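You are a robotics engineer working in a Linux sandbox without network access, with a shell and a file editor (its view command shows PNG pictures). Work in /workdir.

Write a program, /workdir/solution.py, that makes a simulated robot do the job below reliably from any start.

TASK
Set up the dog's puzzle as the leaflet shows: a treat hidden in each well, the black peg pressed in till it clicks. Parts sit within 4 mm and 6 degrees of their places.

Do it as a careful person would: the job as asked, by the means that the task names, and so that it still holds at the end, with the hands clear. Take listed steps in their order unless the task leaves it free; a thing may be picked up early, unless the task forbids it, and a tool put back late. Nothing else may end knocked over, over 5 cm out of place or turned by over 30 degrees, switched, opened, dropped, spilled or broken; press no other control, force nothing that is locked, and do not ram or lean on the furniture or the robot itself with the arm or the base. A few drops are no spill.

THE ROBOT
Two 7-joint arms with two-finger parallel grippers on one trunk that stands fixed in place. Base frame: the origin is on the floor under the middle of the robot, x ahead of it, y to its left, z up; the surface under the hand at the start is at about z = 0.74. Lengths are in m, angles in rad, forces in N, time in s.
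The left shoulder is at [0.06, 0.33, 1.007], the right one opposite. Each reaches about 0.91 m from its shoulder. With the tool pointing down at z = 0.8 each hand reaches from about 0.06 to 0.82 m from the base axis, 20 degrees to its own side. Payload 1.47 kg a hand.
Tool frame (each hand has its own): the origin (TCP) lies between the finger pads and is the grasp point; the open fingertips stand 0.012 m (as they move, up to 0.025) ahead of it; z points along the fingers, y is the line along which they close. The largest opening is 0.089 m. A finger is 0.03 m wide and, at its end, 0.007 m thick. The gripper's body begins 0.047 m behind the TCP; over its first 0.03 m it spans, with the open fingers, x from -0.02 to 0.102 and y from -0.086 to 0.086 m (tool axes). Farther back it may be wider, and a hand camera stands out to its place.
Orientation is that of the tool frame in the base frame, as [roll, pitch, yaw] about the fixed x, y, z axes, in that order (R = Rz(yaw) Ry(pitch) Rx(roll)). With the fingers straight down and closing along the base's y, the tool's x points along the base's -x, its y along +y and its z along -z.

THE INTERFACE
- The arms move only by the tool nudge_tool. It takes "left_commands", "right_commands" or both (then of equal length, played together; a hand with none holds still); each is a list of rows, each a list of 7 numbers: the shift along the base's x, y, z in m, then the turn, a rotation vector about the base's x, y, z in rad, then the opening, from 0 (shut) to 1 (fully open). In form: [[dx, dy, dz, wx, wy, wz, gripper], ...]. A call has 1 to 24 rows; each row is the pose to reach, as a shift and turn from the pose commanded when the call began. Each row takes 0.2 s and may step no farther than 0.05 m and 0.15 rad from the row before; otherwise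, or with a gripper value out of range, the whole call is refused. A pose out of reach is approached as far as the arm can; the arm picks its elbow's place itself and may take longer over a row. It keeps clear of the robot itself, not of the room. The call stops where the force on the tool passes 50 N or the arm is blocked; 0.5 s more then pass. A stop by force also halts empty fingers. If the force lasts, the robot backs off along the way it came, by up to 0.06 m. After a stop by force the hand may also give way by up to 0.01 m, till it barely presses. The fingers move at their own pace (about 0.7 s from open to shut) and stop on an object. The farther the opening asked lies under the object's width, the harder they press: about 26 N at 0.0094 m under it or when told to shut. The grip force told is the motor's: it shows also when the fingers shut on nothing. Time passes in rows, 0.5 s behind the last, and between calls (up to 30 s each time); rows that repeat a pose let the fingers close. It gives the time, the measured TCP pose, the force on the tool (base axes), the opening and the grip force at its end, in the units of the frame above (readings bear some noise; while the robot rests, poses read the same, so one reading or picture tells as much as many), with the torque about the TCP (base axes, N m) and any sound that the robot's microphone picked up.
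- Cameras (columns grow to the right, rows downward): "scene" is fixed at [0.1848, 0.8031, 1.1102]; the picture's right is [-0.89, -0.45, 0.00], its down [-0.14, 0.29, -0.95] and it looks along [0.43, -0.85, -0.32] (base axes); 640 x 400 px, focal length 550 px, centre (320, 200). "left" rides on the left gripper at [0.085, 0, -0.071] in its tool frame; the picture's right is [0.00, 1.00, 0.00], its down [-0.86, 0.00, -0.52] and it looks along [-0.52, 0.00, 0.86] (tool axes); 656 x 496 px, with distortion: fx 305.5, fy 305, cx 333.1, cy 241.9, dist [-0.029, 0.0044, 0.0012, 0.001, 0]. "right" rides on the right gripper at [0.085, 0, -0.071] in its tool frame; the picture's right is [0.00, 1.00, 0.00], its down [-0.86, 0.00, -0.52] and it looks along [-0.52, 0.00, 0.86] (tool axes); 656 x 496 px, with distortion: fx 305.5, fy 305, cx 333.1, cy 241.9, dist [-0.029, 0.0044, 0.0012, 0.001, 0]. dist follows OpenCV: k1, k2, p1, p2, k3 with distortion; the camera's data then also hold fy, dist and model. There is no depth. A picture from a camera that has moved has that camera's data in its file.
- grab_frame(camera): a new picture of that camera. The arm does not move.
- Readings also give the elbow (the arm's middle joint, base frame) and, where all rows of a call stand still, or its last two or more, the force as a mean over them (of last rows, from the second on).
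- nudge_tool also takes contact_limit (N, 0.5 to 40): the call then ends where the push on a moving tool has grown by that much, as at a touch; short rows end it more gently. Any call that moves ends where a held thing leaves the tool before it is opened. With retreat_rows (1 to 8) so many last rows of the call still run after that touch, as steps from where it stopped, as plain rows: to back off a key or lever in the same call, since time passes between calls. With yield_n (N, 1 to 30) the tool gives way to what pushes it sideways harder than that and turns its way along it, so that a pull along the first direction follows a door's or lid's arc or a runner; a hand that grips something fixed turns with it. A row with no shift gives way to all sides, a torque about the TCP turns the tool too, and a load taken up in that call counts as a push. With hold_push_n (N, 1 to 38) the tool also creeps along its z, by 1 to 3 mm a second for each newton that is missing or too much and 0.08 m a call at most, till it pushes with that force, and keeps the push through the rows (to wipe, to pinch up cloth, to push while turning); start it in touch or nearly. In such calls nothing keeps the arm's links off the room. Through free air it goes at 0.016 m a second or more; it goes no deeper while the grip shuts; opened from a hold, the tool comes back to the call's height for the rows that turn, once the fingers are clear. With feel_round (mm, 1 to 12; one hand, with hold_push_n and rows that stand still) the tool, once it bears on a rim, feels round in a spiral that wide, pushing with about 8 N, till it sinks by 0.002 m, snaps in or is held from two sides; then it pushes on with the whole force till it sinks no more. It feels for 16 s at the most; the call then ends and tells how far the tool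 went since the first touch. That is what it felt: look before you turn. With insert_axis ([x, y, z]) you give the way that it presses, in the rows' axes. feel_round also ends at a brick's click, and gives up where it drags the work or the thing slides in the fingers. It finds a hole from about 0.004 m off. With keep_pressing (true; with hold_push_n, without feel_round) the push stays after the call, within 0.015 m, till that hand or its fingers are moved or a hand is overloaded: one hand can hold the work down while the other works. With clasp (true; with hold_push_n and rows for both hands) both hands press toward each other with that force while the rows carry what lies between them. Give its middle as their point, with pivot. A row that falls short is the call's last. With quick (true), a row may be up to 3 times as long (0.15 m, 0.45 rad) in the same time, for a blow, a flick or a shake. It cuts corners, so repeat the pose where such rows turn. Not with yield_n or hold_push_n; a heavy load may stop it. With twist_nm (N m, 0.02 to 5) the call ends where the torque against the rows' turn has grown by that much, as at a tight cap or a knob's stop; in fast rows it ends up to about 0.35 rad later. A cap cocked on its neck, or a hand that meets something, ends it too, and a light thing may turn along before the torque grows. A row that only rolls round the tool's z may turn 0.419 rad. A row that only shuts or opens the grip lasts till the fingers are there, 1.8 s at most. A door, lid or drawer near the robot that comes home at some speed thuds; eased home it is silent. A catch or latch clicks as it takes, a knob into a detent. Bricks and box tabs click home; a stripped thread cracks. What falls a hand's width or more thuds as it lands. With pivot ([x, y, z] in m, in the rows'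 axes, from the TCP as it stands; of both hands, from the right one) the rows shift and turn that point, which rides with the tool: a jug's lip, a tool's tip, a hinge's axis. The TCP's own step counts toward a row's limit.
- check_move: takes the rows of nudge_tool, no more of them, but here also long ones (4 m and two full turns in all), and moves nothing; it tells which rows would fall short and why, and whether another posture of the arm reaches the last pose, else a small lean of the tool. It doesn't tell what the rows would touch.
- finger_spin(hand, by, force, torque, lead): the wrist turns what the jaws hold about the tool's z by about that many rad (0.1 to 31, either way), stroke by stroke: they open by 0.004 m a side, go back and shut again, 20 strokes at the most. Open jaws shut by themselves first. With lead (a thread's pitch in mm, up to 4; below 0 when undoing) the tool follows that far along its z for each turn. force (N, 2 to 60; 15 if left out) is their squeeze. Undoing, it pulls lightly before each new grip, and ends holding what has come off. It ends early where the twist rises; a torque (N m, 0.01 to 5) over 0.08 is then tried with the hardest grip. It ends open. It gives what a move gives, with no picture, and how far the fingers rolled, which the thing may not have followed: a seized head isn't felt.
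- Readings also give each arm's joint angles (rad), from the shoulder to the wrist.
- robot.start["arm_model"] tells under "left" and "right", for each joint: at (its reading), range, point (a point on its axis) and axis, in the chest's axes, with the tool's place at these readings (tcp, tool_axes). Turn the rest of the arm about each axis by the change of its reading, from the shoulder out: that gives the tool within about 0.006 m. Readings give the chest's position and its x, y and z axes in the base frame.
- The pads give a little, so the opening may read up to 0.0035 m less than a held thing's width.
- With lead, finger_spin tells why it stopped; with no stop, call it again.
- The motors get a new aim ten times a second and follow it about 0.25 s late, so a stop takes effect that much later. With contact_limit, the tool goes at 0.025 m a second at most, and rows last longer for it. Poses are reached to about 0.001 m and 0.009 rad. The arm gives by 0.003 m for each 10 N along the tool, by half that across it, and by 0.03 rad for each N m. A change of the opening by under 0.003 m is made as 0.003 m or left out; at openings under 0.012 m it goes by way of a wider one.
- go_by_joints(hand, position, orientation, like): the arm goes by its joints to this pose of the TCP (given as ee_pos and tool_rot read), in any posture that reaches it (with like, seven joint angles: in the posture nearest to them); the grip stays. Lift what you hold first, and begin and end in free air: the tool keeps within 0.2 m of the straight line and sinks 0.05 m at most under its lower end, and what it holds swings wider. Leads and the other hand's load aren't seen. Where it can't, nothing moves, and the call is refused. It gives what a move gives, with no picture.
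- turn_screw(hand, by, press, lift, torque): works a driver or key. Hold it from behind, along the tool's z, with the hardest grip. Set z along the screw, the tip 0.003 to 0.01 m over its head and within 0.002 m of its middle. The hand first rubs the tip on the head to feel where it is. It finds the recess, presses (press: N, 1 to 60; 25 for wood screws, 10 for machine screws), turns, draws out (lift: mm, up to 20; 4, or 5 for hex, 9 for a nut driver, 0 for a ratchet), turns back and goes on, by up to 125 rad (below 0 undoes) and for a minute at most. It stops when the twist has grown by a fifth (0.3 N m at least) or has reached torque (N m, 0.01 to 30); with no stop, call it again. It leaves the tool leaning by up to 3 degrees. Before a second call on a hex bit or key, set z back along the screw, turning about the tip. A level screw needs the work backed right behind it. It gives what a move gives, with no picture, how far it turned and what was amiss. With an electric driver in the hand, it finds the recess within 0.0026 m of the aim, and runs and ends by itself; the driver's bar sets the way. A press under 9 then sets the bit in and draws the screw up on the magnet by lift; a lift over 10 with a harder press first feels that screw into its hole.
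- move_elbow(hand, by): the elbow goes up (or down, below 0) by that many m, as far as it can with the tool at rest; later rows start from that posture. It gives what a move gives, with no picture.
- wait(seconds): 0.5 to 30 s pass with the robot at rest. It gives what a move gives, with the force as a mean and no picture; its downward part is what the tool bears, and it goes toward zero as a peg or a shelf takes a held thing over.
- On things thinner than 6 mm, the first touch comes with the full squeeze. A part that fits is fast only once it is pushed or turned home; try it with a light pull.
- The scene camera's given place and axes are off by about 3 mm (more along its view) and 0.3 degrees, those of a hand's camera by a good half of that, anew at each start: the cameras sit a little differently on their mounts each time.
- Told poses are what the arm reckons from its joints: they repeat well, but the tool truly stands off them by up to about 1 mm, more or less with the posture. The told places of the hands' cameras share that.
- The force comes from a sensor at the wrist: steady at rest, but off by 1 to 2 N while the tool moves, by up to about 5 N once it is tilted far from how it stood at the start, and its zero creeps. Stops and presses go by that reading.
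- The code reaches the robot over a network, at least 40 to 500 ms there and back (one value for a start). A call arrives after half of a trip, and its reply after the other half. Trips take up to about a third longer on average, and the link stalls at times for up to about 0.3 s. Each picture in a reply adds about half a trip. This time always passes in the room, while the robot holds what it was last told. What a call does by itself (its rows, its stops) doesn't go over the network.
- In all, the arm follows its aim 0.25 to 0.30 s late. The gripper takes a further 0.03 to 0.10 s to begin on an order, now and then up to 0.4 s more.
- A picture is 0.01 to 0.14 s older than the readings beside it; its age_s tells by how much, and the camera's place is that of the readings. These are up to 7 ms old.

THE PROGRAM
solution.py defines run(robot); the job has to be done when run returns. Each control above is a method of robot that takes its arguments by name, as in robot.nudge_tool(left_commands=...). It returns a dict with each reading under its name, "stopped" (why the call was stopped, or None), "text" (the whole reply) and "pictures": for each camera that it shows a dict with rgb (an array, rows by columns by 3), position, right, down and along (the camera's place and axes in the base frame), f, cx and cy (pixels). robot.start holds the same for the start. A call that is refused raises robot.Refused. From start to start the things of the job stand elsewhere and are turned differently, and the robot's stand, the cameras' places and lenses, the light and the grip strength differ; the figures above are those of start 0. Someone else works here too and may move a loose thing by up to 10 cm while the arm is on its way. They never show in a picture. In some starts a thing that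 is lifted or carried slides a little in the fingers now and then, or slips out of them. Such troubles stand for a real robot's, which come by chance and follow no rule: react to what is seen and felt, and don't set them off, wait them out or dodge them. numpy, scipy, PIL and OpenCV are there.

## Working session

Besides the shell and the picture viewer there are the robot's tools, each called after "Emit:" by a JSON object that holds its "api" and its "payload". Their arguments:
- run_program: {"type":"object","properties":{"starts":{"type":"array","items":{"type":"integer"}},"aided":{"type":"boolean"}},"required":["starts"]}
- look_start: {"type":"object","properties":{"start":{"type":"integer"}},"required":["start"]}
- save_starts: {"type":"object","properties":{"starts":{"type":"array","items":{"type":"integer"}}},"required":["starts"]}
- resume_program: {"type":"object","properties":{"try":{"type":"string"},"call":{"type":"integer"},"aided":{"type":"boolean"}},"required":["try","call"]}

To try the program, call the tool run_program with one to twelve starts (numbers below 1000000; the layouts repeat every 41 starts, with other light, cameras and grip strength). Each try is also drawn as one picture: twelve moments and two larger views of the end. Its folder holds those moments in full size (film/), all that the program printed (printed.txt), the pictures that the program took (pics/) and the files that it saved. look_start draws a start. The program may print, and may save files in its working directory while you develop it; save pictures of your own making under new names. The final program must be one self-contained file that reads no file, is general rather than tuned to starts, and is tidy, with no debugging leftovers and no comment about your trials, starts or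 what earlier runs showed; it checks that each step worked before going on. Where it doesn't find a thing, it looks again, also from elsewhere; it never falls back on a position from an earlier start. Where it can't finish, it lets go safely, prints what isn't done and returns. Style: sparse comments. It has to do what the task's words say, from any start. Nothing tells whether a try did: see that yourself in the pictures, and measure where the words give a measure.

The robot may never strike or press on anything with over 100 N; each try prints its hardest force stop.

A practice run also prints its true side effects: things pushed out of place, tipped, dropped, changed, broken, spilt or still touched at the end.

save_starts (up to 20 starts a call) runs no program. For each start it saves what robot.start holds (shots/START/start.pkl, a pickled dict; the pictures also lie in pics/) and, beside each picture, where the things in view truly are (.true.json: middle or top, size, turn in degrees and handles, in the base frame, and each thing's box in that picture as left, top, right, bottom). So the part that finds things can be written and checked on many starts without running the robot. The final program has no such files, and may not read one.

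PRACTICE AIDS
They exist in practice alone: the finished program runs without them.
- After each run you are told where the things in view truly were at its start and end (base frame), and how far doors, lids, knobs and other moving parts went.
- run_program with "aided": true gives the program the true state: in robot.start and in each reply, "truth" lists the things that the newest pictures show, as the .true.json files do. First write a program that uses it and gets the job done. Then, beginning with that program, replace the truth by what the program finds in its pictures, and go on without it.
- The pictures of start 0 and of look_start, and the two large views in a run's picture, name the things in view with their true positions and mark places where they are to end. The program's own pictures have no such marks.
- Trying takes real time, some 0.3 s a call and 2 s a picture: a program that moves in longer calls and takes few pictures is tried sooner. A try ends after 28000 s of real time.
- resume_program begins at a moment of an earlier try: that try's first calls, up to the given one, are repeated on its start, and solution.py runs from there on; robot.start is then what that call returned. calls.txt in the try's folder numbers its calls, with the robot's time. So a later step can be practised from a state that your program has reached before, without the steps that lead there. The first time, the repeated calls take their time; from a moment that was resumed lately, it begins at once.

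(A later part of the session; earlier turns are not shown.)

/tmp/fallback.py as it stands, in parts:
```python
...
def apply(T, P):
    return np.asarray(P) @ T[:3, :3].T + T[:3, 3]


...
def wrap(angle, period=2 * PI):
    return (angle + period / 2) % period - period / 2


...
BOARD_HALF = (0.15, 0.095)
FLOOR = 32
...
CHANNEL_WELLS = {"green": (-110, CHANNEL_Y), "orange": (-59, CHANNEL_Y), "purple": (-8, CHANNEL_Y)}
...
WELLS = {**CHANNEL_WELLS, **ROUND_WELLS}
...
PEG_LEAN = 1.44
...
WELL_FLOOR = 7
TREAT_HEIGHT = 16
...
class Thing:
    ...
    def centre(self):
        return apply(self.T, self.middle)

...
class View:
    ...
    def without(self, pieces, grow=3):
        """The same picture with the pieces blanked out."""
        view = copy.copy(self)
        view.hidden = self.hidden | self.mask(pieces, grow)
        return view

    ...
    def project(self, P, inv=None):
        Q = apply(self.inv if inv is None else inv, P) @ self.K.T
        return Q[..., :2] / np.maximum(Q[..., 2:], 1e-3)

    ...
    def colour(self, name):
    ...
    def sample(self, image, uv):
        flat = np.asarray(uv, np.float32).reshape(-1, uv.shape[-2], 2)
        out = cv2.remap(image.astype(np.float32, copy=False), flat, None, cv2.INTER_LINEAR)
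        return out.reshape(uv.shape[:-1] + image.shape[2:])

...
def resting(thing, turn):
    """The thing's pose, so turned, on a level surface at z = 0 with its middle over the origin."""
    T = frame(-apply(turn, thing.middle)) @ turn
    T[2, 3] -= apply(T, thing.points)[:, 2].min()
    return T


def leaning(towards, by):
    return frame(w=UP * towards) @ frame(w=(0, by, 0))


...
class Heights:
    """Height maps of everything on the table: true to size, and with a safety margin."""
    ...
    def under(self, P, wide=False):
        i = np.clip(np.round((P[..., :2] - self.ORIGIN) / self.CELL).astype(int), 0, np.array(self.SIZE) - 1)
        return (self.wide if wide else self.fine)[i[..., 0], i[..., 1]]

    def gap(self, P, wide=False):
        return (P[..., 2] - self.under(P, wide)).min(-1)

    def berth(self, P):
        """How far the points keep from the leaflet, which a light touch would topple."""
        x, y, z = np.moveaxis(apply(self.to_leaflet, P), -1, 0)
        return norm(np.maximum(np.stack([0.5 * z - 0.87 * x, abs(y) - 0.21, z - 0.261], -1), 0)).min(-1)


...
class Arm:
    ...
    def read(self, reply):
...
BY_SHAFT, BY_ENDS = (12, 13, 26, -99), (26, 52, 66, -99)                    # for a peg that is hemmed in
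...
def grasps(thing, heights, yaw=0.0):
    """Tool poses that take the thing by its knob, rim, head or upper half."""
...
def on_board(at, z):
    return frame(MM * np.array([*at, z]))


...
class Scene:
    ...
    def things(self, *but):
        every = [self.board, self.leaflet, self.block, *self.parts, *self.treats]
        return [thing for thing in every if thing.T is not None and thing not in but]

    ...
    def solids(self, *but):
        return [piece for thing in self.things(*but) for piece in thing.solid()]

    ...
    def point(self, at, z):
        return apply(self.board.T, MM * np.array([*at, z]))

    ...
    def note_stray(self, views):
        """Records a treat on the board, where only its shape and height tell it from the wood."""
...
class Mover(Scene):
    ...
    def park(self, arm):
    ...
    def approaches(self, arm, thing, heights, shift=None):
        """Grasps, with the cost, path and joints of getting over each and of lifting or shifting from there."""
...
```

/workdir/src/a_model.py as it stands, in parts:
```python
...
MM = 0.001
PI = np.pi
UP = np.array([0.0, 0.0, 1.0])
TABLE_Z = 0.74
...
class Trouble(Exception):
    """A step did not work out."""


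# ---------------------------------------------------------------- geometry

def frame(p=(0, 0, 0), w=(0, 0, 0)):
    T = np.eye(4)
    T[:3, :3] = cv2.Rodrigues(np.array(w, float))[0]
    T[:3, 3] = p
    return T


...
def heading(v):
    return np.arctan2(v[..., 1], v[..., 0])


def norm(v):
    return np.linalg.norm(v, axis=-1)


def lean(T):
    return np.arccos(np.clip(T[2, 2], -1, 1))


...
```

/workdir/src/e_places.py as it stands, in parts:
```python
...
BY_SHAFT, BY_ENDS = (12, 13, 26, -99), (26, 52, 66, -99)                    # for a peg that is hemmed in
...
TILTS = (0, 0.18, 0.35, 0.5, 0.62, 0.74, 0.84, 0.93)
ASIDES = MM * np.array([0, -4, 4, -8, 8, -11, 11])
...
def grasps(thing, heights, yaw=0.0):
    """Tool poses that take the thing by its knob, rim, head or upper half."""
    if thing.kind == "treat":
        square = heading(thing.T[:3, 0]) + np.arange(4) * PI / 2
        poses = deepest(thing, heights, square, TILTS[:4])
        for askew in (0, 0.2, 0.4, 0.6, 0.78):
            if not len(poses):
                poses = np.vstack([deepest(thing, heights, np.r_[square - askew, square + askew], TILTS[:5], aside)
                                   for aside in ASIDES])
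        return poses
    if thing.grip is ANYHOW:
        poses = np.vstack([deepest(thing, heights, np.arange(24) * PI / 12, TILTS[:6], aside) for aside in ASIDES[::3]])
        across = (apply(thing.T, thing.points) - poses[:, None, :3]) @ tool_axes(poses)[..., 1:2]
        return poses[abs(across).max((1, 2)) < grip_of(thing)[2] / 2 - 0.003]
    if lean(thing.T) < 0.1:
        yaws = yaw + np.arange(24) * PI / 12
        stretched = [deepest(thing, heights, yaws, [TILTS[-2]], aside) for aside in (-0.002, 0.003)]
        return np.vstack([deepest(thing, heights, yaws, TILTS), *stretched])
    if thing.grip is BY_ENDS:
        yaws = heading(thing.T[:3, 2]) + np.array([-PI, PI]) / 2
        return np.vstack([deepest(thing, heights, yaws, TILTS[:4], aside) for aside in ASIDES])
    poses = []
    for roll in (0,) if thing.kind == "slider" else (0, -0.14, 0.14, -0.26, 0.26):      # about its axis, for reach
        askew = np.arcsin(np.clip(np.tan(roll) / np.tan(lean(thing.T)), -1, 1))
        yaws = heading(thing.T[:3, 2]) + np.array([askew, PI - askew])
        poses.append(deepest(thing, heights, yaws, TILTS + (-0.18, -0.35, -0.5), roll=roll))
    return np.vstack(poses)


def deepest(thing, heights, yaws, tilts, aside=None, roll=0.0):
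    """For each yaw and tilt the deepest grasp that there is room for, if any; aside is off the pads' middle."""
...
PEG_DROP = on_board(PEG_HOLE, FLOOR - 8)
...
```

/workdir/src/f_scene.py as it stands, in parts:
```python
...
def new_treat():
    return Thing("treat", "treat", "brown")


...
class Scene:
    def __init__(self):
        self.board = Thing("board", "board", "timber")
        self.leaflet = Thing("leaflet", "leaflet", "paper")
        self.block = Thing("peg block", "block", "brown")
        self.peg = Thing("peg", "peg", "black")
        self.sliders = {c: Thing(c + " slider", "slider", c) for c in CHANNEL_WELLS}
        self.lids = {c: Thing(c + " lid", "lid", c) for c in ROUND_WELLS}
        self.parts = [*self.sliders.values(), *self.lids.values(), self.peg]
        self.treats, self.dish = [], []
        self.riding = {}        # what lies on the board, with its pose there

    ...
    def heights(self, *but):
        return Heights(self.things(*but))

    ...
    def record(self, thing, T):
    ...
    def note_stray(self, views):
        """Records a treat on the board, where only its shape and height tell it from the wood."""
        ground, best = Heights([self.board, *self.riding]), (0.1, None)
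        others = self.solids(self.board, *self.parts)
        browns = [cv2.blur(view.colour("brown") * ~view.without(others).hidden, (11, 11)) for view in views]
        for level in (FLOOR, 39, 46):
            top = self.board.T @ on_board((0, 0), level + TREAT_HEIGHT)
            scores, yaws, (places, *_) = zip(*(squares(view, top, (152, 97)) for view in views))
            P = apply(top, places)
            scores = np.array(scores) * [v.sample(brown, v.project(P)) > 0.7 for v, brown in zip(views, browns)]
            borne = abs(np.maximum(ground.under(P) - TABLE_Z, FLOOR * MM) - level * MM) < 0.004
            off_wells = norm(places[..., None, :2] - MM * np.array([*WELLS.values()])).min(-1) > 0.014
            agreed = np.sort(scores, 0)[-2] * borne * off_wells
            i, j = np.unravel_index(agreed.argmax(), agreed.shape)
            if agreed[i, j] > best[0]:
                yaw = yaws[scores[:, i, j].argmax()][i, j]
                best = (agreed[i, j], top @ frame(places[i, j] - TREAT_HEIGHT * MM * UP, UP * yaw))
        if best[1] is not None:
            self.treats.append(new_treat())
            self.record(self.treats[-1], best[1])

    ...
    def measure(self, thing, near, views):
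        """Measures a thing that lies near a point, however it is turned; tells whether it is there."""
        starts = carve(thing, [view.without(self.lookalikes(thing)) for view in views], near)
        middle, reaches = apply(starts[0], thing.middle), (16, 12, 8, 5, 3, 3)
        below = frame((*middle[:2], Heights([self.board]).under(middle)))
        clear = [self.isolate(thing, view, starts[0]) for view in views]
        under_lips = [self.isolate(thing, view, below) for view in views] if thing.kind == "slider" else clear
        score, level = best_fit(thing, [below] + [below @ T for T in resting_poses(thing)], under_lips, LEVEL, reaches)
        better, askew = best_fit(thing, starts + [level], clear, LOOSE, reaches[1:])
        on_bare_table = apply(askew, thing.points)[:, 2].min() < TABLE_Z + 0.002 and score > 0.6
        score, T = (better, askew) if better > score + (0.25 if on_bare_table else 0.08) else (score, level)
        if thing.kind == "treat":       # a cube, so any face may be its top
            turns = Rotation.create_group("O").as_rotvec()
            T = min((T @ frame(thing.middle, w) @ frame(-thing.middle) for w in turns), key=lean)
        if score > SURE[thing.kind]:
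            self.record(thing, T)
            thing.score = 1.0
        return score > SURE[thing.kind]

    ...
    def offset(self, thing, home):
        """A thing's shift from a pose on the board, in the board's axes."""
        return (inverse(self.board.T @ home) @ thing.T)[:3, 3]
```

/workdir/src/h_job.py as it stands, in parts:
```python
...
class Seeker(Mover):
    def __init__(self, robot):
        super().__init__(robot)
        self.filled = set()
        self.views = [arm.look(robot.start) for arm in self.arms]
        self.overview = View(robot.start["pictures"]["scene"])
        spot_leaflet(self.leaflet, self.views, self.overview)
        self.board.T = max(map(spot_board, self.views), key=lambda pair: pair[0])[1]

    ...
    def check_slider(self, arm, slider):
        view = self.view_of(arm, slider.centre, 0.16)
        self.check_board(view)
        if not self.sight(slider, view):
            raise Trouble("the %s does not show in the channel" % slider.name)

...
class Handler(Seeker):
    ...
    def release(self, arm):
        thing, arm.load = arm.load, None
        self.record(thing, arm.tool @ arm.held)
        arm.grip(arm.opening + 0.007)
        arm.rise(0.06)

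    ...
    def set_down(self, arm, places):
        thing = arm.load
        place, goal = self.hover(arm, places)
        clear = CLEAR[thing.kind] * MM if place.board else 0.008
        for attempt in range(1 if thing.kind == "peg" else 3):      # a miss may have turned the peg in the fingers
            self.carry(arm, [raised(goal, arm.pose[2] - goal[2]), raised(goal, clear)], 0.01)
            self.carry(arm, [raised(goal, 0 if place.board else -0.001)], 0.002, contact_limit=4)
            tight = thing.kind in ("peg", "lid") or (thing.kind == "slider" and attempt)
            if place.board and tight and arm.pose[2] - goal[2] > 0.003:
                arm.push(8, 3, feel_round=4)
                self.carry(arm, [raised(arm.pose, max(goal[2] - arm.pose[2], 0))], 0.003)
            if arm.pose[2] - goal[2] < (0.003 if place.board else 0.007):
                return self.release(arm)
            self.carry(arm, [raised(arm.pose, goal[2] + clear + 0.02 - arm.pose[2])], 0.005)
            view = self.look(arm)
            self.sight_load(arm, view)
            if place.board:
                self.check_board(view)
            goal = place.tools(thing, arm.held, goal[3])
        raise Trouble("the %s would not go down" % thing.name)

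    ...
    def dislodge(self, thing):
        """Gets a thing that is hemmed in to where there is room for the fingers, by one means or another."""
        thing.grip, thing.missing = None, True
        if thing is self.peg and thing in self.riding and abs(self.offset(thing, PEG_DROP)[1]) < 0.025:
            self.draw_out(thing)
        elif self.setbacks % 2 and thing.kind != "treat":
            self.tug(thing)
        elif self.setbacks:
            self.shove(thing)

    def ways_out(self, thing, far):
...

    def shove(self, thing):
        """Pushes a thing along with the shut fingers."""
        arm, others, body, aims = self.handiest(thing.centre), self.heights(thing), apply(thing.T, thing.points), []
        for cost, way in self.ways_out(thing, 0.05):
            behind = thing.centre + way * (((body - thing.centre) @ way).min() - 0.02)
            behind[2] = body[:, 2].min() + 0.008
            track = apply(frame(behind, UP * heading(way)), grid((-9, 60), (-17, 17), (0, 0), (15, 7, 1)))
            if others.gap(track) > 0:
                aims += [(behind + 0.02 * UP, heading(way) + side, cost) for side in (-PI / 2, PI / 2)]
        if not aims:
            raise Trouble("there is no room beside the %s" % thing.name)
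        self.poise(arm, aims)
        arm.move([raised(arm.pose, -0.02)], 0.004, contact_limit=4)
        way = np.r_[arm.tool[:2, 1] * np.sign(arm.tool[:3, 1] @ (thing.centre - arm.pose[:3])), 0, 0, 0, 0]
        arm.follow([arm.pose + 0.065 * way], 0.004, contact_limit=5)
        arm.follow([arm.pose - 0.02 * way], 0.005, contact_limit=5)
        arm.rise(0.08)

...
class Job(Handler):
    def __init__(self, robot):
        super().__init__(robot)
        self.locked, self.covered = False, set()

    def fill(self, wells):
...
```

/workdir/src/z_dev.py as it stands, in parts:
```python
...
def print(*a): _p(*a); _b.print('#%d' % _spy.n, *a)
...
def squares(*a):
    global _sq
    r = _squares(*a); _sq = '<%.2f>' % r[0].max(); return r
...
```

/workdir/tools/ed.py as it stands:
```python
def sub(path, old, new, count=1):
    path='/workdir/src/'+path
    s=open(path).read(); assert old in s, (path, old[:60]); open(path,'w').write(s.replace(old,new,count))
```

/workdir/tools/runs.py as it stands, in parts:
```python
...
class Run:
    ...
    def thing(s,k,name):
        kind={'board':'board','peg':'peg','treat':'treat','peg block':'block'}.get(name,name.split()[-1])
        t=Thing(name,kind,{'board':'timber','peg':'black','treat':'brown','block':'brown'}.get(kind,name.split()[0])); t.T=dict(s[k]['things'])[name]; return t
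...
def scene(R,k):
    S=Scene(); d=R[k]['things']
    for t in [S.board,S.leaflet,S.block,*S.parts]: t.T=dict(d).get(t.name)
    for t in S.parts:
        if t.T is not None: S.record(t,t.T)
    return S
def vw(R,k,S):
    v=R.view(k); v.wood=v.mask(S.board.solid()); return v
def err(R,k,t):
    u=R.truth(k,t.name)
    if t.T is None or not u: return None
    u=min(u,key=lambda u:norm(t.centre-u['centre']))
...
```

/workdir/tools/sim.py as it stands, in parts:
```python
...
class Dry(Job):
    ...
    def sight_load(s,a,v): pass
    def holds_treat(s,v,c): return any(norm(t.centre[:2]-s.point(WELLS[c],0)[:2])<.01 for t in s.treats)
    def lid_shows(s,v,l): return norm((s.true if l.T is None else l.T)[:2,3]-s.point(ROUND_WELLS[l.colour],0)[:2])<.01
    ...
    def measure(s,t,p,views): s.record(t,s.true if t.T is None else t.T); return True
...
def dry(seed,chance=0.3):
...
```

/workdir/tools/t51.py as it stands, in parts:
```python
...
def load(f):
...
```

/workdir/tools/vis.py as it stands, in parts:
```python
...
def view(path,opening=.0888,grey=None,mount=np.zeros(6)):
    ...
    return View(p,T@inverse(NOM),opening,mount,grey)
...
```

```bash
cd /workdir/tools; cat > t55.py <<'E'
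from runs import *
R=Run('037_start510'); ims=[]
for ks in ([19,20,21,22,23],[39,40,41,42],[47,48,49,50,51],[56,57,58,59,60]):
    S=scene(R,ks[-1]); views=[vw(R,k,S) for k in ks]
    others = S.solids(S.board, *S.parts)
    browns = [cv2.blur(view.colour("brown") * ~view.without(others).hidden, (11, 11)) for view in views]
    for c in CHANNEL_WELLS:
      for level in (WELL_FLOOR,WELL_FLOOR+TREAT_HEIGHT,FLOOR):
        top=S.board.T@on_board(WELLS[c],level+TREAT_HEIGHT)
        sc,yaws,(places,*_)=zip(*(squares(v,top,(12,12)) for v in views)); P=apply(top,places)
        sc=np.array(sc)*[v.sample(b,v.project(P))>0.7 for v,b in zip(views,browns)]
        ag=np.sort(sc,0)[-2]; i,j=np.unravel_index(ag.argmax(),ag.shape)
        print(ks[0],c,level,'%.2f'%ag.max(),places[i,j]*1000,sc[:,i,j].round(2))
    for v in views[:5]:
        u=v.project(S.point(WELLS['green'],FLOOR)[None])[0].astype(int)
        im=np.pad((np.clip(v.rgb,0,1)*255).astype(np.uint8),((60,60),(60,60),(0,0)))
        u=np.clip(u,0,(655,495))
        ims.append(cv2.resize(im[u[1]:u[1]+120,u[0]:u[0]+120,::-1],(240,240)))
    ims+=[ims[0]*0]*(-len(ims)%5)
cv2.imwrite('/workdir/view/a.png',np.vstack([np.hstack(ims[i:i+5]) for i in range(0,len(ims),5)]))
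E
python t55.py; cat vis.py | head -20
```

```text
19 green 7 0.74 [ 0. -5.  0.] [ 0.74 -0.68  0.87 -0.62 -0.  ]
19 green 23 1.12 [ 3. -5.  0.] [1.14 1.12 0.79 0.27 0.6 ]
19 green 32 0.76 [ 4. -4.  0.] [ 1.09 -0.62  0.76  0.04 -0.  ]
19 orange 7 0.03 [ 3. -8.  0.] [ 0.03  0.04  0.   -0.   -0.05]
19 orange 23 0.02 [-1. -7.  0.] [ 0.02 -0.67  0.03 -0.   -0.  ]
19 orange 32 0.02 [-2. -7.  0.] [ 0.03 -1.01  0.02 -0.   -0.  ]
19 purple 7 -0.00 [-12. -12.   0.] [-0. -0. -0. -0. -0.]
19 purple 23 0.00 [-12. -12.   0.] [-0. -0. -0. -0. -0.]
19 purple 32 0.00 [-12. -12.   0.] [-0. -0. -0. -0. -0.]
39 green 7 0.36 [4. 3. 0.] [ 0.36 -0.    0.39 -0.1 ]
39 green 23 1.20 [ 3. -4.  0.] [1.2  1.35 0.22 0.61]
39 green 32 0.67 [ 3. -6.  0.] [ 0.7   0.67 -0.   -0.  ]
39 orange 7 1.03 [-1. -1.  0.] [0.37 1.06 0.38 1.03]
39 orange 23 0.09 [10. -3.  0.] [-0.   -0.    0.11  0.09]
39 orange 32 -0.00 [-12. -12.   0.] [-0.86 -0.   -0.    0.  ]
39 purple 7 -0.00 [-12. -12.   0.] [-0. -0. -0. -0.]
39 purple 23 0.00 [-12. -12.   0.] [-0. -0. -0. -0.]
39 purple 32 0.00 [-12. -12.   0.] [-0. -0. -0. -0.]
47 green 7 0.34 [3. 2. 0.] [-0.08  0.52 -0.88  0.34 -0.06]
47 green 23 1.25 [ 2. -5.  0.] [0.32 1.25 1.35 0.18 0.62]
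47 green 32 0.73 [ 3. -7.  0.] [ 0.21  1.09  0.73 -0.   -0.45]
47 orange 7 1.03 [0. 0. 0.] [1.03 0.94 0.32 0.68 1.17]
47 orange 23 0.57 [ 8. -5.  0.] [ 0.57 -0.83 -0.   -0.15  0.63]
47 orange 32 0.15 [12. -2.  0.] [ 0.15 -0.   -0.    0.28 -0.  ]
47 purple 7 -0.00 [-12. -12.   0.] [-0. -0. -0. -0. -0.]
47 purple 23 -0.00 [-12. -12.   0.] [-0. -0. -0. -0. -0.]
47 purple 32 0.00 [-12. -12.   0.] [-0. -0. -0. -0. -0.]
56 green 7 0.31 [ 0. -4.  0.] [ 0.33 -0.52  0.31 -0.57 -0.  ]
56 green 23 0.75 [ 2. -3.  0.] [0.75 1.05 0.29 0.24 0.43]
56 green 32 0.44 [ 4. -6.  0.] [ 0.44  1.05  0.26  0.01 -0.38]
56 orange 7 0.64 [0. 1. 0.] [ 0.36  0.85  0.15  0.64 -0.  ]
56 orange 23 0.29 [-3. -3.  0.] [ 0.29 -0.53  0.29 -0.   -0.  ]
56 orange 32 0.16 [-4. -3.  0.] [ 0.16 -1.39  0.16 -0.   -0.  ]
56 purple 7 -0.00 [-12. -12.   0.] [-0. -0. -0. -0. -0.]
56 purple 23 0.00 [-12. -12.   0.] [-0. -0. -0. -0. -0.]
56 purple 32 0.00 [-12. -12.   0.] [-0. -0. -0. -0. -0.]
import sys,json,glob,os
sys.path.insert(0,'/workdir/tools')
import cam
exec(compile(''.join(open(f).read() for f in sorted(glob.glob('/workdir/src/[a-y]_*.py'))),'/workdir/solution.py','exec'))
NOM=np.eye(4); NOM[:3,:3]=np.array([[0,1,0],[-.856,0,-.517],[-.517,0,.856]]).T; NOM[:3,3]=[0.0847,0,-0.0702]
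def view(path,opening=.0888,grey=None,mount=np.zeros(6)):
    p=cam.load(path); T=frame(p['position']); T[:3,:3]=np.array([p['right'],p['down'],p['along']]).T
    return View(p,T@inverse(NOM),opening,mount,grey)
def draw(v,items=(),crop=None,size=400,hand=True):
    im=np.clip(v.rgb[:,:,::-1]*125,0,255).astype(np.uint8); M=np.array([[1.,0,0],[0,1,0]])
    if crop is not None:
        c,h=crop; s=size/(2*h); M=np.array([[s,0,size/2-s*c[0]],[0,s,size/2-s*c[1]]]); im=cv2.warpAffine(im,M,(size,size),flags=cv2.INTER_CUBIC)
    im=np.ascontiguousarray(im)
    if hand:
        for k in cv2.findContours(v.hidden.astype(np.uint8),cv2.RETR_LIST,1)[0]: cv2.polylines(im,[(k[:,0]*M[0,0]+M[:,2]).astype(np.int32)],True,(0,160,255),1)
    for th,T in items:
        for c,sd,ps in th.outlines:
            P,n=v.outline([apply(T,p) for p in ps],.0007)
            for u in v.project(P)*M[0,0]+M[:,2]:
                if 0<=u[0]<im.shape[1]-1 and 0<=u[1]<im.shape[0]-1: im[int(u[1]+.5),int(u[0]+.5)]=(255,255,255)
```

View /workdir/view/a.png

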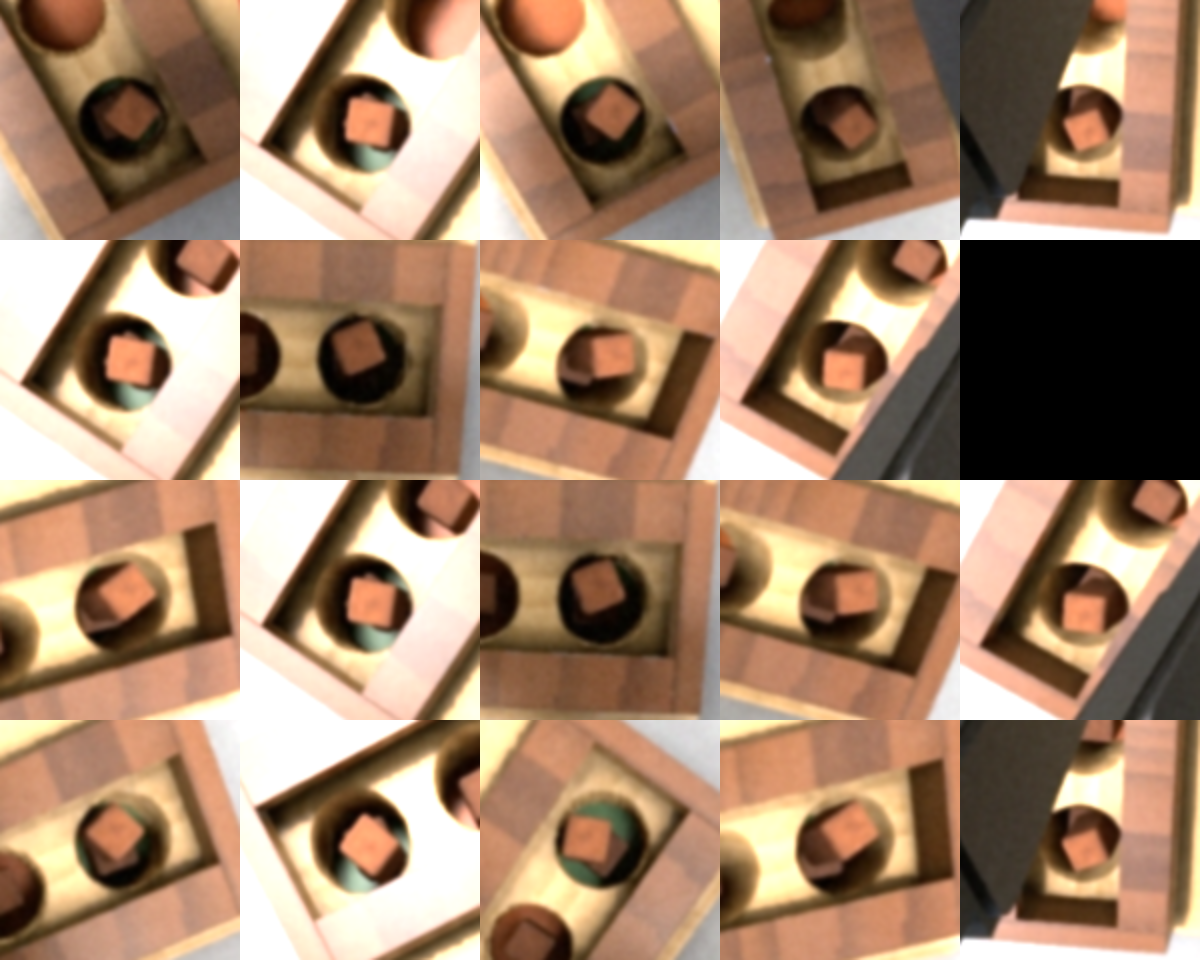

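```bash
cd /workdir/tools; cat > /tmp/e1.py <<'E'
import sys; sys.path.insert(0,'/workdir/tools')
from ed import sub
sub('a_model.py','''    """A step did not work out."""
''','''    """A step did not work out."""


class Hopeless(Exception):
    """Trying on would only do harm."""
''')
sub('e_places.py','''    if lean(thing.T) < 0.1:
        yaws = yaw + np.arange(24) * PI / 12
        stretched = [deepest(thing, heights, yaws, [TILTS[-2]], aside) for aside in (-0.002, 0.003)]
        return np.vstack([deepest(thing, heights, yaws, TILTS), *stretched])
    if thing.grip is BY_ENDS:
        yaws = heading(thing.T[:3, 2]) + np.array([-PI, PI]) / 2
        return np.vstack([deepest(thing, heights, yaws, TILTS[:4], aside) for aside in ASIDES])
''','''    if thing.grip is BY_ENDS:
        yaws = heading(thing.T[:3, 2]) + np.array([-PI, PI]) / 2
        poses = np.vstack([deepest(thing, heights, yaws, TILTS, aside) for aside in ASIDES])
        return poses if abs(lean(thing.T) - PI / 2) < 0.4 else poses[:0]
    if lean(thing.T) < 0.1:
        yaws = yaw + np.arange(24) * PI / 12
        stretched = [deepest(thing, heights, yaws, [TILTS[-2]], aside) for aside in (-0.002, 0.003)]
        return np.vstack([deepest(thing, heights, yaws, TILTS), *stretched])
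''')
sub('h_job.py','''        if thing is self.peg and thing in self.riding and abs(self.offset(thing, PEG_DROP)[1]) < 0.025:
''','''        if thing is self.peg and lean(thing.T) > 2.8:       # it stands on its head and has to be toppled
            self.shove(thing, 0.04)
        elif thing is self.peg and thing in self.riding and abs(self.offset(thing, PEG_DROP)[1]) < 0.025:
''')
sub('h_job.py','''            self.shove(thing)
''','''            self.shove(thing, 0.008)
''')
sub('h_job.py','''    def shove(self, thing):
        """Pushes a thing along with the shut fingers."""
''','''    def shove(self, thing, height):
        """Pushes a thing along with the shut fingers, so high over its lowest point."""
''')
sub('h_job.py','body[:, 2].min() + 0.008','body[:, 2].min() + height')
sub('h_job.py','''        self.locked, self.covered = False, set()
''','''        self.locked, self.covered, self.jams = False, set(), 0
''')
sub('h_job.py','''        self.release(arm)
        self.check_slider(arm, slider)
''','''        self.release(arm)
        self.check_slider(arm, slider)
        self.jams += abs(self.offset(slider, home)[0]) > 0.004
        if self.jams > 7:
            raise Hopeless("something blocks the channel")
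''')
sub('h_job.py','''        self.filled = set()
        self.views''','''        self.views''')
sub('f_scene.py','''        self.treats, self.dish = [], []
''','''        self.treats, self.dish, self.filled = [], [], set()
''')
s=open('/workdir/src/f_scene.py').read()
old=s[s.index('        ground, best = Heights([self.board, *self.riding]), (0.1, None)'):s.index('    def holds_treat')]
new='''        ground, others = Heights([self.board, *self.riding]), self.solids(self.board, *self.parts)
        browns = [cv2.blur(view.colour("brown") * ~view.without(others).hidden, (11, 11)) for view in views]

        def likeliest(level, at, span):
            top = self.board.T @ on_board(at, level + TREAT_HEIGHT)
            scores, yaws, (places, *_) = zip(*(squares(view, top, span) for view in views))
            P = apply(top, places)
            scores = np.array(scores) * [v.sample(brown, v.project(P)) > 0.7 for v, brown in zip(views, browns)]
            borne = abs(np.maximum(ground.under(P) - TABLE_Z, FLOOR * MM) - max(level, FLOOR) * MM) < 0.004
            in_well = norm(places[..., None, :2] + MM * (at - np.array([*WELLS.values()]))).min(-1) < 0.014
            agreed = np.sort(scores, 0)[-2] * borne * (in_well == (level < FLOOR))
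            i, j = np.unravel_index(agreed.argmax(), agreed.shape)
            yaw = yaws[scores[:, i, j].argmax()][i, j]
            return agreed[i, j], top @ frame(places[i, j] - TREAT_HEIGHT * MM * UP, UP * yaw)

        found = [likeliest(level, (0, 0), (152, 97)) for level in (FLOOR, 39, 46)]
        for colour in self.filled:
            single, stacked = (likeliest(WELL_FLOOR + by, WELLS[colour], (10, 10)) for by in (0, TREAT_HEIGHT))
            if stacked[0] > single[0] + 0.1:
                found.append(stacked)
        score, T = max(found, key=lambda pair: pair[0])
        if score > 0.1:
            self.treats.append(new_treat())
            self.record(self.treats[-1], T)

'''
sub('f_scene.py',old,new)
sub('f_scene.py','''        on_bare_table = apply(askew, thing.points)[:, 2].min() < TABLE_Z + 0.002 and score > 0.6
        score, T = (better, askew) if better > score + (0.25 if on_bare_table else 0.08) else (score, level)
''','''        body = apply(askew, thing.points)
        on_bare_table = body[:, 2].min() < TABLE_Z + 0.002 and score > 0.6
        afloat = self.heights(thing, self.leaflet).gap(body, True) > 0.009
        score, T = (better, askew) if better > score + (0.25 if on_bare_table or afloat else 0.08) else (score, level)
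''')
E
python /tmp/e1.py; cat sim.py; grep -n "def carve" -A28 ../src/c_search.py; grep -n "def resting_poses" -A16 ../src/*.py
```

```text
"""Kinematic dry run of the whole job with perfect perception."""
import os; os.environ['OMP_NUM_THREADS']=os.environ['OPENBLAS_NUM_THREADS']='1'
import vis
from vis import *
from plantest import world, truth, warp
import pickle,time,io,contextlib
cv2.setNumThreads(1)
class Stub:
    def __init__(s,arm): s.T=arm.tool@NOM; s.tool=arm.tool; s.told=s.T
    def remount(s,m): pass
    def without(s,*a): return s
class Bot:
    Refused=RuntimeError
    def __init__(s,st): s.start=st; s.state={k:v for k,v in st.items() if k.startswith(('left','right'))}; s.n=0; s.bad=[]; s.t=0; s.H=None; s.last=np.zeros(3); s.berth={False:(999,''),True:(999,'')}
    def put(s,a,q,T):
        s.state[a.side+'_joint angles']=q.tolist(); s.state[a.side+'_ee_pos']=T[:3,3].tolist(); s.state[a.side+'_tool_rot']=Rotation.from_matrix(T[:3,:3]).as_euler('xyz').tolist()
    def nudge_tool(s,**k):
        side='left' if 'left_commands' in k else 'right'; a=getattr(s.job,side); q=a.q[None]; s.n+=1; stopped=None
        for r in k[side+'_commands']:
            T=frame(a.aim[:3,3]+r[:3]); T[:3,:3]=frame(w=r[3:6])[:3,:3]@a.aim[:3,:3]; s.t+=.2
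            pose=np.r_[T[:3,3],heading(T[:3,1])+PI/2,np.arctan2(T[2,0],-T[2,2]),-np.arcsin(T[2,1])]
            q=a.solve(q,pose[None],3)
            if s.H is None: s.H=Heights([s.job.leaflet])
            P=np.vstack([*hand_points(s.state[side+'_opening'])]+([apply(a.held,a.load.points)] if a.load else []))
            b=float(s.H.berth(apply(T,P))); flat=norm(T[:2,3]-s.last[:2])>.008; s.last=T[:3,3]
            s.berth[flat]=min(s.berth[flat],(round(b*1000),a.load.kind if a.load else ''))
            if (q[0]<a.range[:,0]).any() or (q[0]>a.range[:,1]).any() or norm(a.kinematics(q)[0][0]-T[:3,3])>.004:
                s.bad.append((s.n,side,q[0].round(2))); q=np.clip(q,*a.range.T)
        s.put(a,q[0],T); w=r[6]*a.widest; s.t+=1
        was=s.state[side+'_opening']
        near=[t for t in s.job.things() if t.kind in GRIPS and norm(grip_point(t)-T[:3,3])<.03]
        if a.load: w=max(w,was)
        elif near and was>.025: w=max(w,GRIPS[near[0].kind][1]*MM)
        s.state[side+'_opening']=w
        return dict(s.state,stopped=stopped,heard='snap')
    def go_by_joints(s,hand,position,orientation,like):
        a=getattr(s.job,hand); T=frame(position); T[:3,:3]=Rotation.from_euler('xyz',orientation).as_matrix()
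        pose=np.r_[T[:3,3],heading(T[:3,1])+PI/2,np.arctan2(T[2,0],-T[2,2]),-np.arcsin(T[2,1])]
        s.put(a,a.solve(np.array(like)[None],pose[None],8)[0],T); s.t+=2; return dict(s.state,stopped=None)
def scatter(J,rng):
    J.board.T=frame((rng.uniform(.44,.63),rng.uniform(-.18,.03),.74),UP*rng.uniform(-PI,PI))
    J.leaflet.T=frame((rng.uniform(.83,.88),rng.uniform(-.1,0),.74))
    J.block.T=frame((.707,-.323,.74)); taken=[(J.block.T[:2,3],.036)]
    def free(p,r):
        b=abs(apply(inverse(J.board.T),np.r_[p,.74])[:2])-(.15,.095)
        return norm(np.maximum(b,0))>r+.02 and all(norm(p-c)>r+s+.015 for c,s in taken) and not (p[0]>J.leaflet.T[0,3]-r-.03 and abs(p[1]-J.leaflet.T[1,3])<.21+r+.02)
    def draw(lo,hi,r):
        while True:
            p=rng.uniform(lo,hi)
            if free(p,r): taken.append((p,r)); return p
    D=frame((*draw((.62,.15),(.74,.31),.08),.744),UP*rng.uniform(-2,-1.3))
    for t,(x,y) in zip(J.treats,[(x,y) for x in (-.045,0,.045) for y in (-.023,.023)]): t.T=D@frame((x,y,0),UP*rng.uniform(-.4,.4))
    for t in J.lids.values(): t.T=frame((*draw((.40,.05),(.93,.5),.028),.74))
    for t in J.sliders.values(): t.T=frame((*draw((.38,-.5),(.87,-.08),.038),.74),UP*rng.uniform(-PI,PI))
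    J.peg.T=frame((*draw((.42,-.5),(.81,0),.03),.74))@resting(J.peg,leaning(rng.uniform(-PI,PI),PEG_LEAN))
class Dry(Job):
    def look(s,arm): return Stub(arm)
    def track_board(s,v): return True
    seek_board=track_board
    def note(s,v,but=None): pass
    def sight(s,t,v,spread=None):
        s.record(t,t.T)
        if t not in s.asked and t not in s.riding and s.rng.random()<s.chance: s.asked.add(t); t.missing=True; return False
        return True
    def sight_load(s,a,v): pass
    def holds_treat(s,v,c): return any(norm(t.centre[:2]-s.point(WELLS[c],0)[:2])<.01 for t in s.treats)
    def lid_shows(s,v,l): return norm((s.true if l.T is None else l.T)[:2,3]-s.point(ROUND_WELLS[l.colour],0)[:2])<.01
    def count_treats(s):
        for t in s.treats: t.missing=False
    def locate(s,t):
        s.true=t.T; Seeker.locate(s,t)
    def measure(s,t,p,views): s.record(t,s.true if t.T is None else t.T); return True
    def peg_in_hole(s):
        p=s.point(PEG_HOLE,PEG_LOOSE+PEG_LENGTH); s.view_of(s.handiest(p),p,.15); return norm(s.peg.centre[:2]-p[:2])<.01
    def plan(s,t,places,arms=None):
        r=Mover.plan(s,t,places,arms)
        if not arms: s.notes.append(t.kind[0]+('%s%.1f'%(r[1].side[0].upper(),r[0]) if r[1] else 'XX'))
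        return r
def dry(seed,chance=0.3):
    s=seed%20; W=world(s); bot=Bot(W.robot.start); J=Dry(bot); bot.job=J; J.rng=np.random.default_rng(seed); J.asked=set(); J.chance=chance; J.notes=[]
    for a,b in zip([J.board,J.leaflet,J.block,*J.parts],[W.board,W.leaflet,W.block,*W.parts]): a.T=b.T; a.score=1
    J.treats=W.treats
    if seed>=20 or any(t.T is None for t in J.parts) or len(J.treats)!=6:
        J.treats=[new_treat() for _ in range(6)]; scatter(J,J.rng)
    J.views=[Stub(a) for a in J.arms]
    vis.calibrate=lambda b,v:(np.zeros(6),1); vis.spot_leaflet=lambda *v:None; vis.glimpses=lambda t,*a:[(J.true,1)]
    return J
def play(seed):
    import importlib; keep=vis.glimpses,vis.spot_leaflet
    t0=time.process_time(); J=dry(seed); out=io.StringIO(); bot=J.robot
    follow=Arm.follow
    def soft(a,path,step=.03,**o):
        if o.get('contact_limit')==3: path=[raised(a.pose,-.028)]
        return follow(a,path,step,**o)
    Arm.follow=soft; vis.Job_=vis.Job; vis.Job=lambda r:J
    try:
        with contextlib.redirect_stdout(out): vis.run(bot)
    finally: Arm.follow=follow; vis.Job=vis.Job_; vis.glimpses,vis.spot_leaflet=keep
    lines=[l for l in out.getvalue().splitlines() if 'not where it was' not in l and 'is set up' not in l]
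    return '%d %s B%s n%d cpu%.0f %s %s'%(seed,' '.join(J.notes),list(bot.berth.values()),bot.n,time.process_time()-t0,bot.bad[:2] or '',lines[:3]+lines[-1:] if len(lines)>4 else lines or '')
Dry.__mro__
if __name__=='__main__':
    from multiprocessing import Pool
    seeds=eval(sys.argv[1])
    for o in Pool(2).imap(play,seeds): print(o,flush=True)
139:def carve(thing, views, near):
140-    """Likely poses of a thing near a point, however it is turned: they fill what has its colour in all pictures."""
141-    cells = grid(*[(-90, 90)] * 3, [61] * 3)
142-    shown = 1.0 * (near[2] + cells[:, 2] > TABLE_Z)
143-    for view in views:
144-        uv = view.project(near + cells).reshape(61, -1, 2)
145-        shown *= np.where(view.free(uv), 0.1 + 0.9 * view.sample(view.colour(thing.colour), uv), 0.5).ravel()
146-    places = np.argsort(-gaussian_filter(shown.reshape(61, 61, 61), 2).ravel() * (norm(cells) < 0.05))[:400]
147-    body = grid(*zip(thing.points.min(0) / MM, thing.points.max(0) / MM), [9] * 3)
148-    body = body[np.any([Delaunay(piece).find_simplex(body) >= 0 for piece in thing.pieces], 0)]
149-    found = []
150-    for turn in Rotation.random(800, np.random.default_rng(0)).as_rotvec():
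151-        T = frame(w=turn) @ frame(-body.mean(0))
152-        filled = shown[places[:, None] + np.round(apply(T, body) / 0.003).astype(int) @ (61 * 61, 61, 1)].mean(1)
153-        found.append((filled.max(), frame(near + cells[places[filled.argmax()]]) @ T))
154-    poses, found = [], [T for _, T in sorted(found, key=lambda pair: -pair[0])[:120]]
155-    for T in sorted(found, key=lambda T: -overlap(thing, T, views)):
156-        if len(poses) < 6 and all(T[:3, 2] @ other[:3, 2] < 0.94 for other in poses):
157-            poses.append(T)
158-    return poses + [T @ frame(w=UP * PI / 2) for T in poses if thing.kind == "slider"]
159-
160-
161-def best_fit(thing, starts, views, spread, reaches):
162-    """The best of the fits that don't sink into the table, as (score, pose)."""
163-    best = (0.0, starts[0])
164-    for start in starts:
165-        T, share = fit(thing, start, views, spread, reaches)
166-        if share > max(best[0], 0.2) and apply(T, thing.points)[:, 2].min() > TABLE_Z - 0.005:
167-            best = max(best, (share * overlap(thing, T, views), T), key=lambda pair: pair[0])
../src/c_search.py:90:def resting_poses(thing):
../src/c_search.py-91-    around = np.arange({"peg": 8, "slider": 4, "lid": 1}.get(thing.kind, 2)) * PI / 4
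../src/c_search.py-92-    return [resting(thing, leaning(yaw, PEG_LEAN if thing.kind == "peg" else 0)) for yaw in around]
../src/c_search.py-93-
../src/c_search.py-94-
../src/c_search.py-95-def overlap(thing, T, views):
../src/c_search.py-96-    """How well the thing's silhouettes and the patches of its colour there agree, from 0 to 1."""
../src/c_search.py-97-    common = either = 0
../src/c_search.py-98-    for view in views:
../src/c_search.py-99-        inside, near = (view.mask(thing.solid(T), grow) & ~view.hidden for grow in (0, 5))
../src/c_search.py-100-        colour = view.colour(thing.colour)
../src/c_search.py-101-        common, either = common + colour[inside].sum(), either + inside.sum() + colour[near & ~inside].sum()
../src/c_search.py-102-    return common / max(either, 60)
../src/c_search.py-103-
../src/c_search.py-104-
../src/c_search.py-105-def in_sight(thing, T, view):
../src/c_search.py-106-    return view.free(view.project(apply(T, thing.points))).mean()
```

```bash
cd /workdir/tools; cat > t56.py <<'E'
from runs import *
R=Run('037_start510')
for ks,filled in (([19,20,21,22,23],['green']),([39,40,41,42],['green','orange']),([47,48,49,50,51],['green','orange']),([56,57,58,59,60],['green','orange']),([39,40,41,42],['orange']),([47,48,49,50,51],['orange'])):
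    S=scene(R,ks[-1]); S.filled=set(filled); views=[vw(R,k,S) for k in ks]
    S.note_stray(views)
    for t in S.treats:
        g=grasps(t,S.heights(t))
        print(ks[0],(S.riding[t][:3,3]*1000).round(1),np.degrees(heading(S.riding[t][:3,0])).round(),len(g),g[:3].round(3))
R=Run('037_start503')
ks=[k for k,l in enumerate(R.L,1) if l['chain'].startswith('view_of<examine') and l['n']>178]
for i in range(3,len(ks)-2,3):
    S=scene(R,ks[i]); views=[vw(R,k,S) for k in ks[i:i+3]]
    print(ks[i],S.measure(S.peg,np.array([.823,-.242,.752]),views),err(R,ks[i],S.peg))
print(S.leaflet.T.round(3), S.peg.T.round(3))
pickle.dump([(t.name,t.T) for t in S.things()],open('/tmp/s503.pkl','wb'))
E
python t56.py
cat > t57.py <<'E'
from sim import *
from multiprocessing import Pool
G=vis.glimpses
def case(seed):
    vis.spot_leaflet=lambda *a:None; vis.glimpses=G; J=dry(20+seed,0); rng=np.random.default_rng(seed)
    for a in J.arms: J.park(a)
    J.setbacks=1; t=J.peg
    yaw=rng.choice([-PI/2,PI/2])+rng.uniform(-.6,.6) if seed%2 else rng.uniform(-PI,PI)
    T=resting(t,leaning(yaw,PEG_LEAN)); where='leaf' if seed%3 else 'board'
    if where=='leaf':
        P=apply(T,t.points); x=-(P[:,0]-P[:,2]*.577).max()
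        t.T=J.leaflet.T@frame((x,rng.uniform(-.2,.2),0))@T
    else:
        k=rng.integers(4); P=apply(T,t.points); half=BOARD_HALF[k%2]
        t.T=J.board.T@frame(w=UP*k*PI/2)@frame((half-P[:,0].min(),rng.uniform(-1,1)*BOARD_HALF[1-k%2],0))@T
    if seed==0:
        d=dict(pickle.load(open('/tmp/s503.pkl','rb'))); t.T=d['peg']; J.leaflet.T=d['leaflet']; J.board.T=d['board']; where='503'
    for o in J.things(t,J.board,J.leaflet):
        if norm(o.centre-t.centre)<.06: o.T=None
    H=J.heights(t); out='%d %s yaw %d at %s'%(seed,where,np.degrees(wrap(heading(T[:3,2]))),t.centre[:2].round(2)); ok=False
    for t.grip,n in ((None,'head'),(BY_SHAFT,'shaft'),(BY_ENDS,'ends')):
        c=min([np.inf]+[x for a in J.arms for x in J.approaches(a,t,H)[1]]); out+=' %s %.1f'%(n,c); ok|=np.isfinite(c)
    if not ok:
        for f in (J.tug,lambda t:J.shove(t,.008)):
            t.grip=None
            try: f(t); out+=' %s ok %s'%(f.__name__,J.robot.berth[False][0])
            except Trouble as e: out+=' %s NO'%f.__name__
    return out+(' BAD' if J.robot.bad else '')
if __name__=='__main__':
    for o in Pool(2).imap(case,range(48)): print(o,flush=True)
E
time python t57.py
```

```text
19 [-107.   40.   23.] 12.0 4 [[ 0.46 -0.01  0.8   1.94  0.    0.  ]
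 [ 0.46 -0.01  0.8   5.08  0.    0.  ]
 [ 0.46 -0.01  0.8   1.94  0.    0.  ]]
39 [-107.   41.   23.] 24.0 6 [[ 0.46 -0.02  0.8   1.95  0.    0.  ]
 [ 0.46 -0.02  0.8   5.09  0.    0.  ]
 [ 0.46 -0.01  0.8   1.95  0.    0.  ]]
47 [-108.   40.   23.] 24.0 0 []
56 [-108.   42.   23.] 24.0 2 [[ 0.46 -0.01  0.8   1.96  0.    0.  ]
 [ 0.46 -0.01  0.8   5.1   0.    0.  ]]
39 [73. 12. 39.] 42.0 12 [[0.64 0.02 0.81 1.1  0.   0.  ]
 [0.64 0.02 0.81 2.67 0.   0.  ]
 [0.64 0.02 0.81 4.24 0.   0.  ]]
47 [-44.  42.  32.] 6.0 5 [[0.52 0.01 0.81 2.04 0.18 0.  ]
 [0.52 0.01 0.81 2.04 0.35 0.  ]
 [0.52 0.01 0.81 5.18 0.35 0.  ]]
45 True [ 2.09 -0.94 27.48] lean 140.3 true 82
49 True [-0.73 -0.12 -4.01] lean 82.5 true 82
55 True [-0.64 -0.16 -4.03] lean 82.5 true 82
59 True [-0.84 -0.43 -3.73] lean 82.5 true 82
63 True [-0.78 -0.27 -1.96] lean 82.5 true 82
67 True [-0.87 -0.4  -3.4 ] lean 82.8 true 82
71 True [-0.74 -0.27 -4.41] lean 82.5 true 82
75 True [ 3.15 -0.83 30.81] lean 143.2 true 82
79 True [-0.79 -0.19 -4.44] lean 82.5 true 82
[[ 1.   -0.01  0.    0.84]
 [ 0.01  1.    0.   -0.05]
 [ 0.    0.    1.    0.74]
 [ 0.    0.    0.    1.  ]] [[ 0.01 -0.99  0.11  0.82]
 [ 0.13  0.11  0.98 -0.27]
 [-0.99  0.    0.13  0.74]
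 [ 0.    0.    0.    1.  ]]
0 503 yaw 49 at [ 0.82 -0.24] head inf shaft inf ends inf tug NO <lambda> NO
1 leaf yaw -59 at [ 0.82 -0.18] head inf shaft inf ends inf tug NO <lambda> NO
2 leaf yaw -85 at [ 0.85 -0.13] head inf shaft inf ends inf tug NO <lambda> NO
3 board yaw 71 at [ 0.5 -0.2] head inf shaft inf ends inf tug NO <lambda> NO
4 leaf yaw 159 at [ 0.83 -0.04] head 2.6 shaft inf ends inf
5 leaf yaw 111 at [ 0.84 -0.09] head inf shaft inf ends inf tug NO <lambda> NO
6 board yaw 13 at [ 0.7  -0.08] head 1.1 shaft inf ends inf
7 leaf yaw 117 at [0.83 0.1 ] head inf shaft inf ends inf tug NO <lambda> NO
8 leaf yaw -62 at [0.82 0.1 ] head inf shaft inf ends inf tug NO <lambda> NO
9 board yaw -104 at [ 0.49 -0.18] head inf shaft inf ends 1.5
10 leaf yaw 164 at [ 0.84 -0.14] head 2.2 shaft inf ends inf
11 leaf yaw -90 at [0.85 0.01] head inf shaft inf ends inf tug NO <lambda> NO
12 board yaw -89 at [ 0.33 -0.07] head inf shaft inf ends 1.8
13 leaf yaw 114 at [0.83 0.08] head inf shaft inf ends inf tug NO <lambda> NO
14 leaf yaw 119 at [ 0.85 -0.11] head inf shaft inf ends inf tug NO <lambda> NO
15 board yaw 111 at [ 0.65 -0.18] head inf shaft inf ends 1.8
16 leaf yaw 24 at [ 0.83 -0.06] head inf shaft 2.6 ends inf
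17 leaf yaw 66 at [ 0.85 -0.05] head inf shaft inf ends inf tug NO <lambda> NO
18 board yaw -36 at [0.61 0.04] head 1.5 shaft inf ends inf
19 leaf yaw 119 at [ 0.83 -0.13] head inf shaft inf ends inf tug NO <lambda> NO
20 leaf yaw -79 at [ 0.82 -0.05] head inf shaft inf ends inf tug NO <lambda> NO
21 board yaw -82 at [0.5  0.01] head inf shaft inf ends inf tug NO <lambda> NO
22 leaf yaw -48 at [ 0.84 -0.21] head inf shaft inf ends inf tug NO <lambda> NO
23 leaf yaw -80 at [ 0.86 -0.19] head inf shaft inf ends inf tug NO <lambda> NO
24 board yaw -61 at [ 0.42 -0.23] head inf shaft inf ends inf tug NO <lambda> NO
25 leaf yaw 55 at [ 0.85 -0.16] head inf shaft inf ends inf tug NO <lambda> NO
26 leaf yaw -3 at [ 0.84 -0.11] head inf shaft 1.9 ends inf
27 board yaw -102 at [0.43 0.08] head inf shaft inf ends 0.7
28 leaf yaw 126 at [0.85 0.12] head inf shaft inf ends inf tug NO <lambda> NO
29 leaf yaw 90 at [ 0.85 -0.03] head inf shaft inf ends inf tug NO <lambda> NO
30 board yaw -95 at [ 0.51 -0.15] head inf shaft inf ends 1.1
31 leaf yaw 60 at [0.82 0.05] head inf shaft inf ends inf tug NO <lambda> NO
32 leaf yaw -122 at [ 0.81 -0.02] head inf shaft inf ends inf tug NO <lambda> NO
33 board yaw 94 at [0.48 0.13] head inf shaft inf ends 1.0
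34 leaf yaw -178 at [0.83 0.06] head 1.6 shaft inf ends inf
35 leaf yaw -92 at [0.84 0.12] head inf shaft inf ends inf tug NO <lambda> NO
36 board yaw -114 at [ 0.68 -0.31] head inf shaft inf ends inf tug NO <lambda> ok 143
37 leaf yaw -78 at [ 0.84 -0.23] head inf shaft inf ends inf tug NO <lambda> NO
38 leaf yaw -5 at [ 0.81 -0.12] head inf shaft 1.7 ends inf
39 board yaw 92 at [0.72 0.05] head inf shaft inf ends inf tug NO <lambda> NO
40 leaf yaw 82 at [0.87 0.06] head inf shaft inf ends inf tug NO <lambda> NO
41 leaf yaw 108 at [ 0.85 -0.21] head inf shaft inf ends inf tug NO <lambda> NO
42 board yaw 98 at [ 0.65 -0.17] head inf shaft inf ends 1.0
43 leaf yaw 58 at [ 0.84 -0.27] head inf shaft inf ends inf tug NO <lambda> NO
44 leaf yaw -135 at [ 0.83 -0.11] head 3.9 shaft inf ends inf
45 board yaw 91 at [0.3  0.01] head inf shaft inf ends 1.9
46 leaf yaw 146 at [ 0.84 -0.22] head 2.6 shaft inf ends inf
47 leaf yaw -72 at [ 0.83 -0.05] head inf shaft inf ends inf tug NO <lambda> NO
real	3m6.211s
user	3m28.869s
sys	0m2.240s
```

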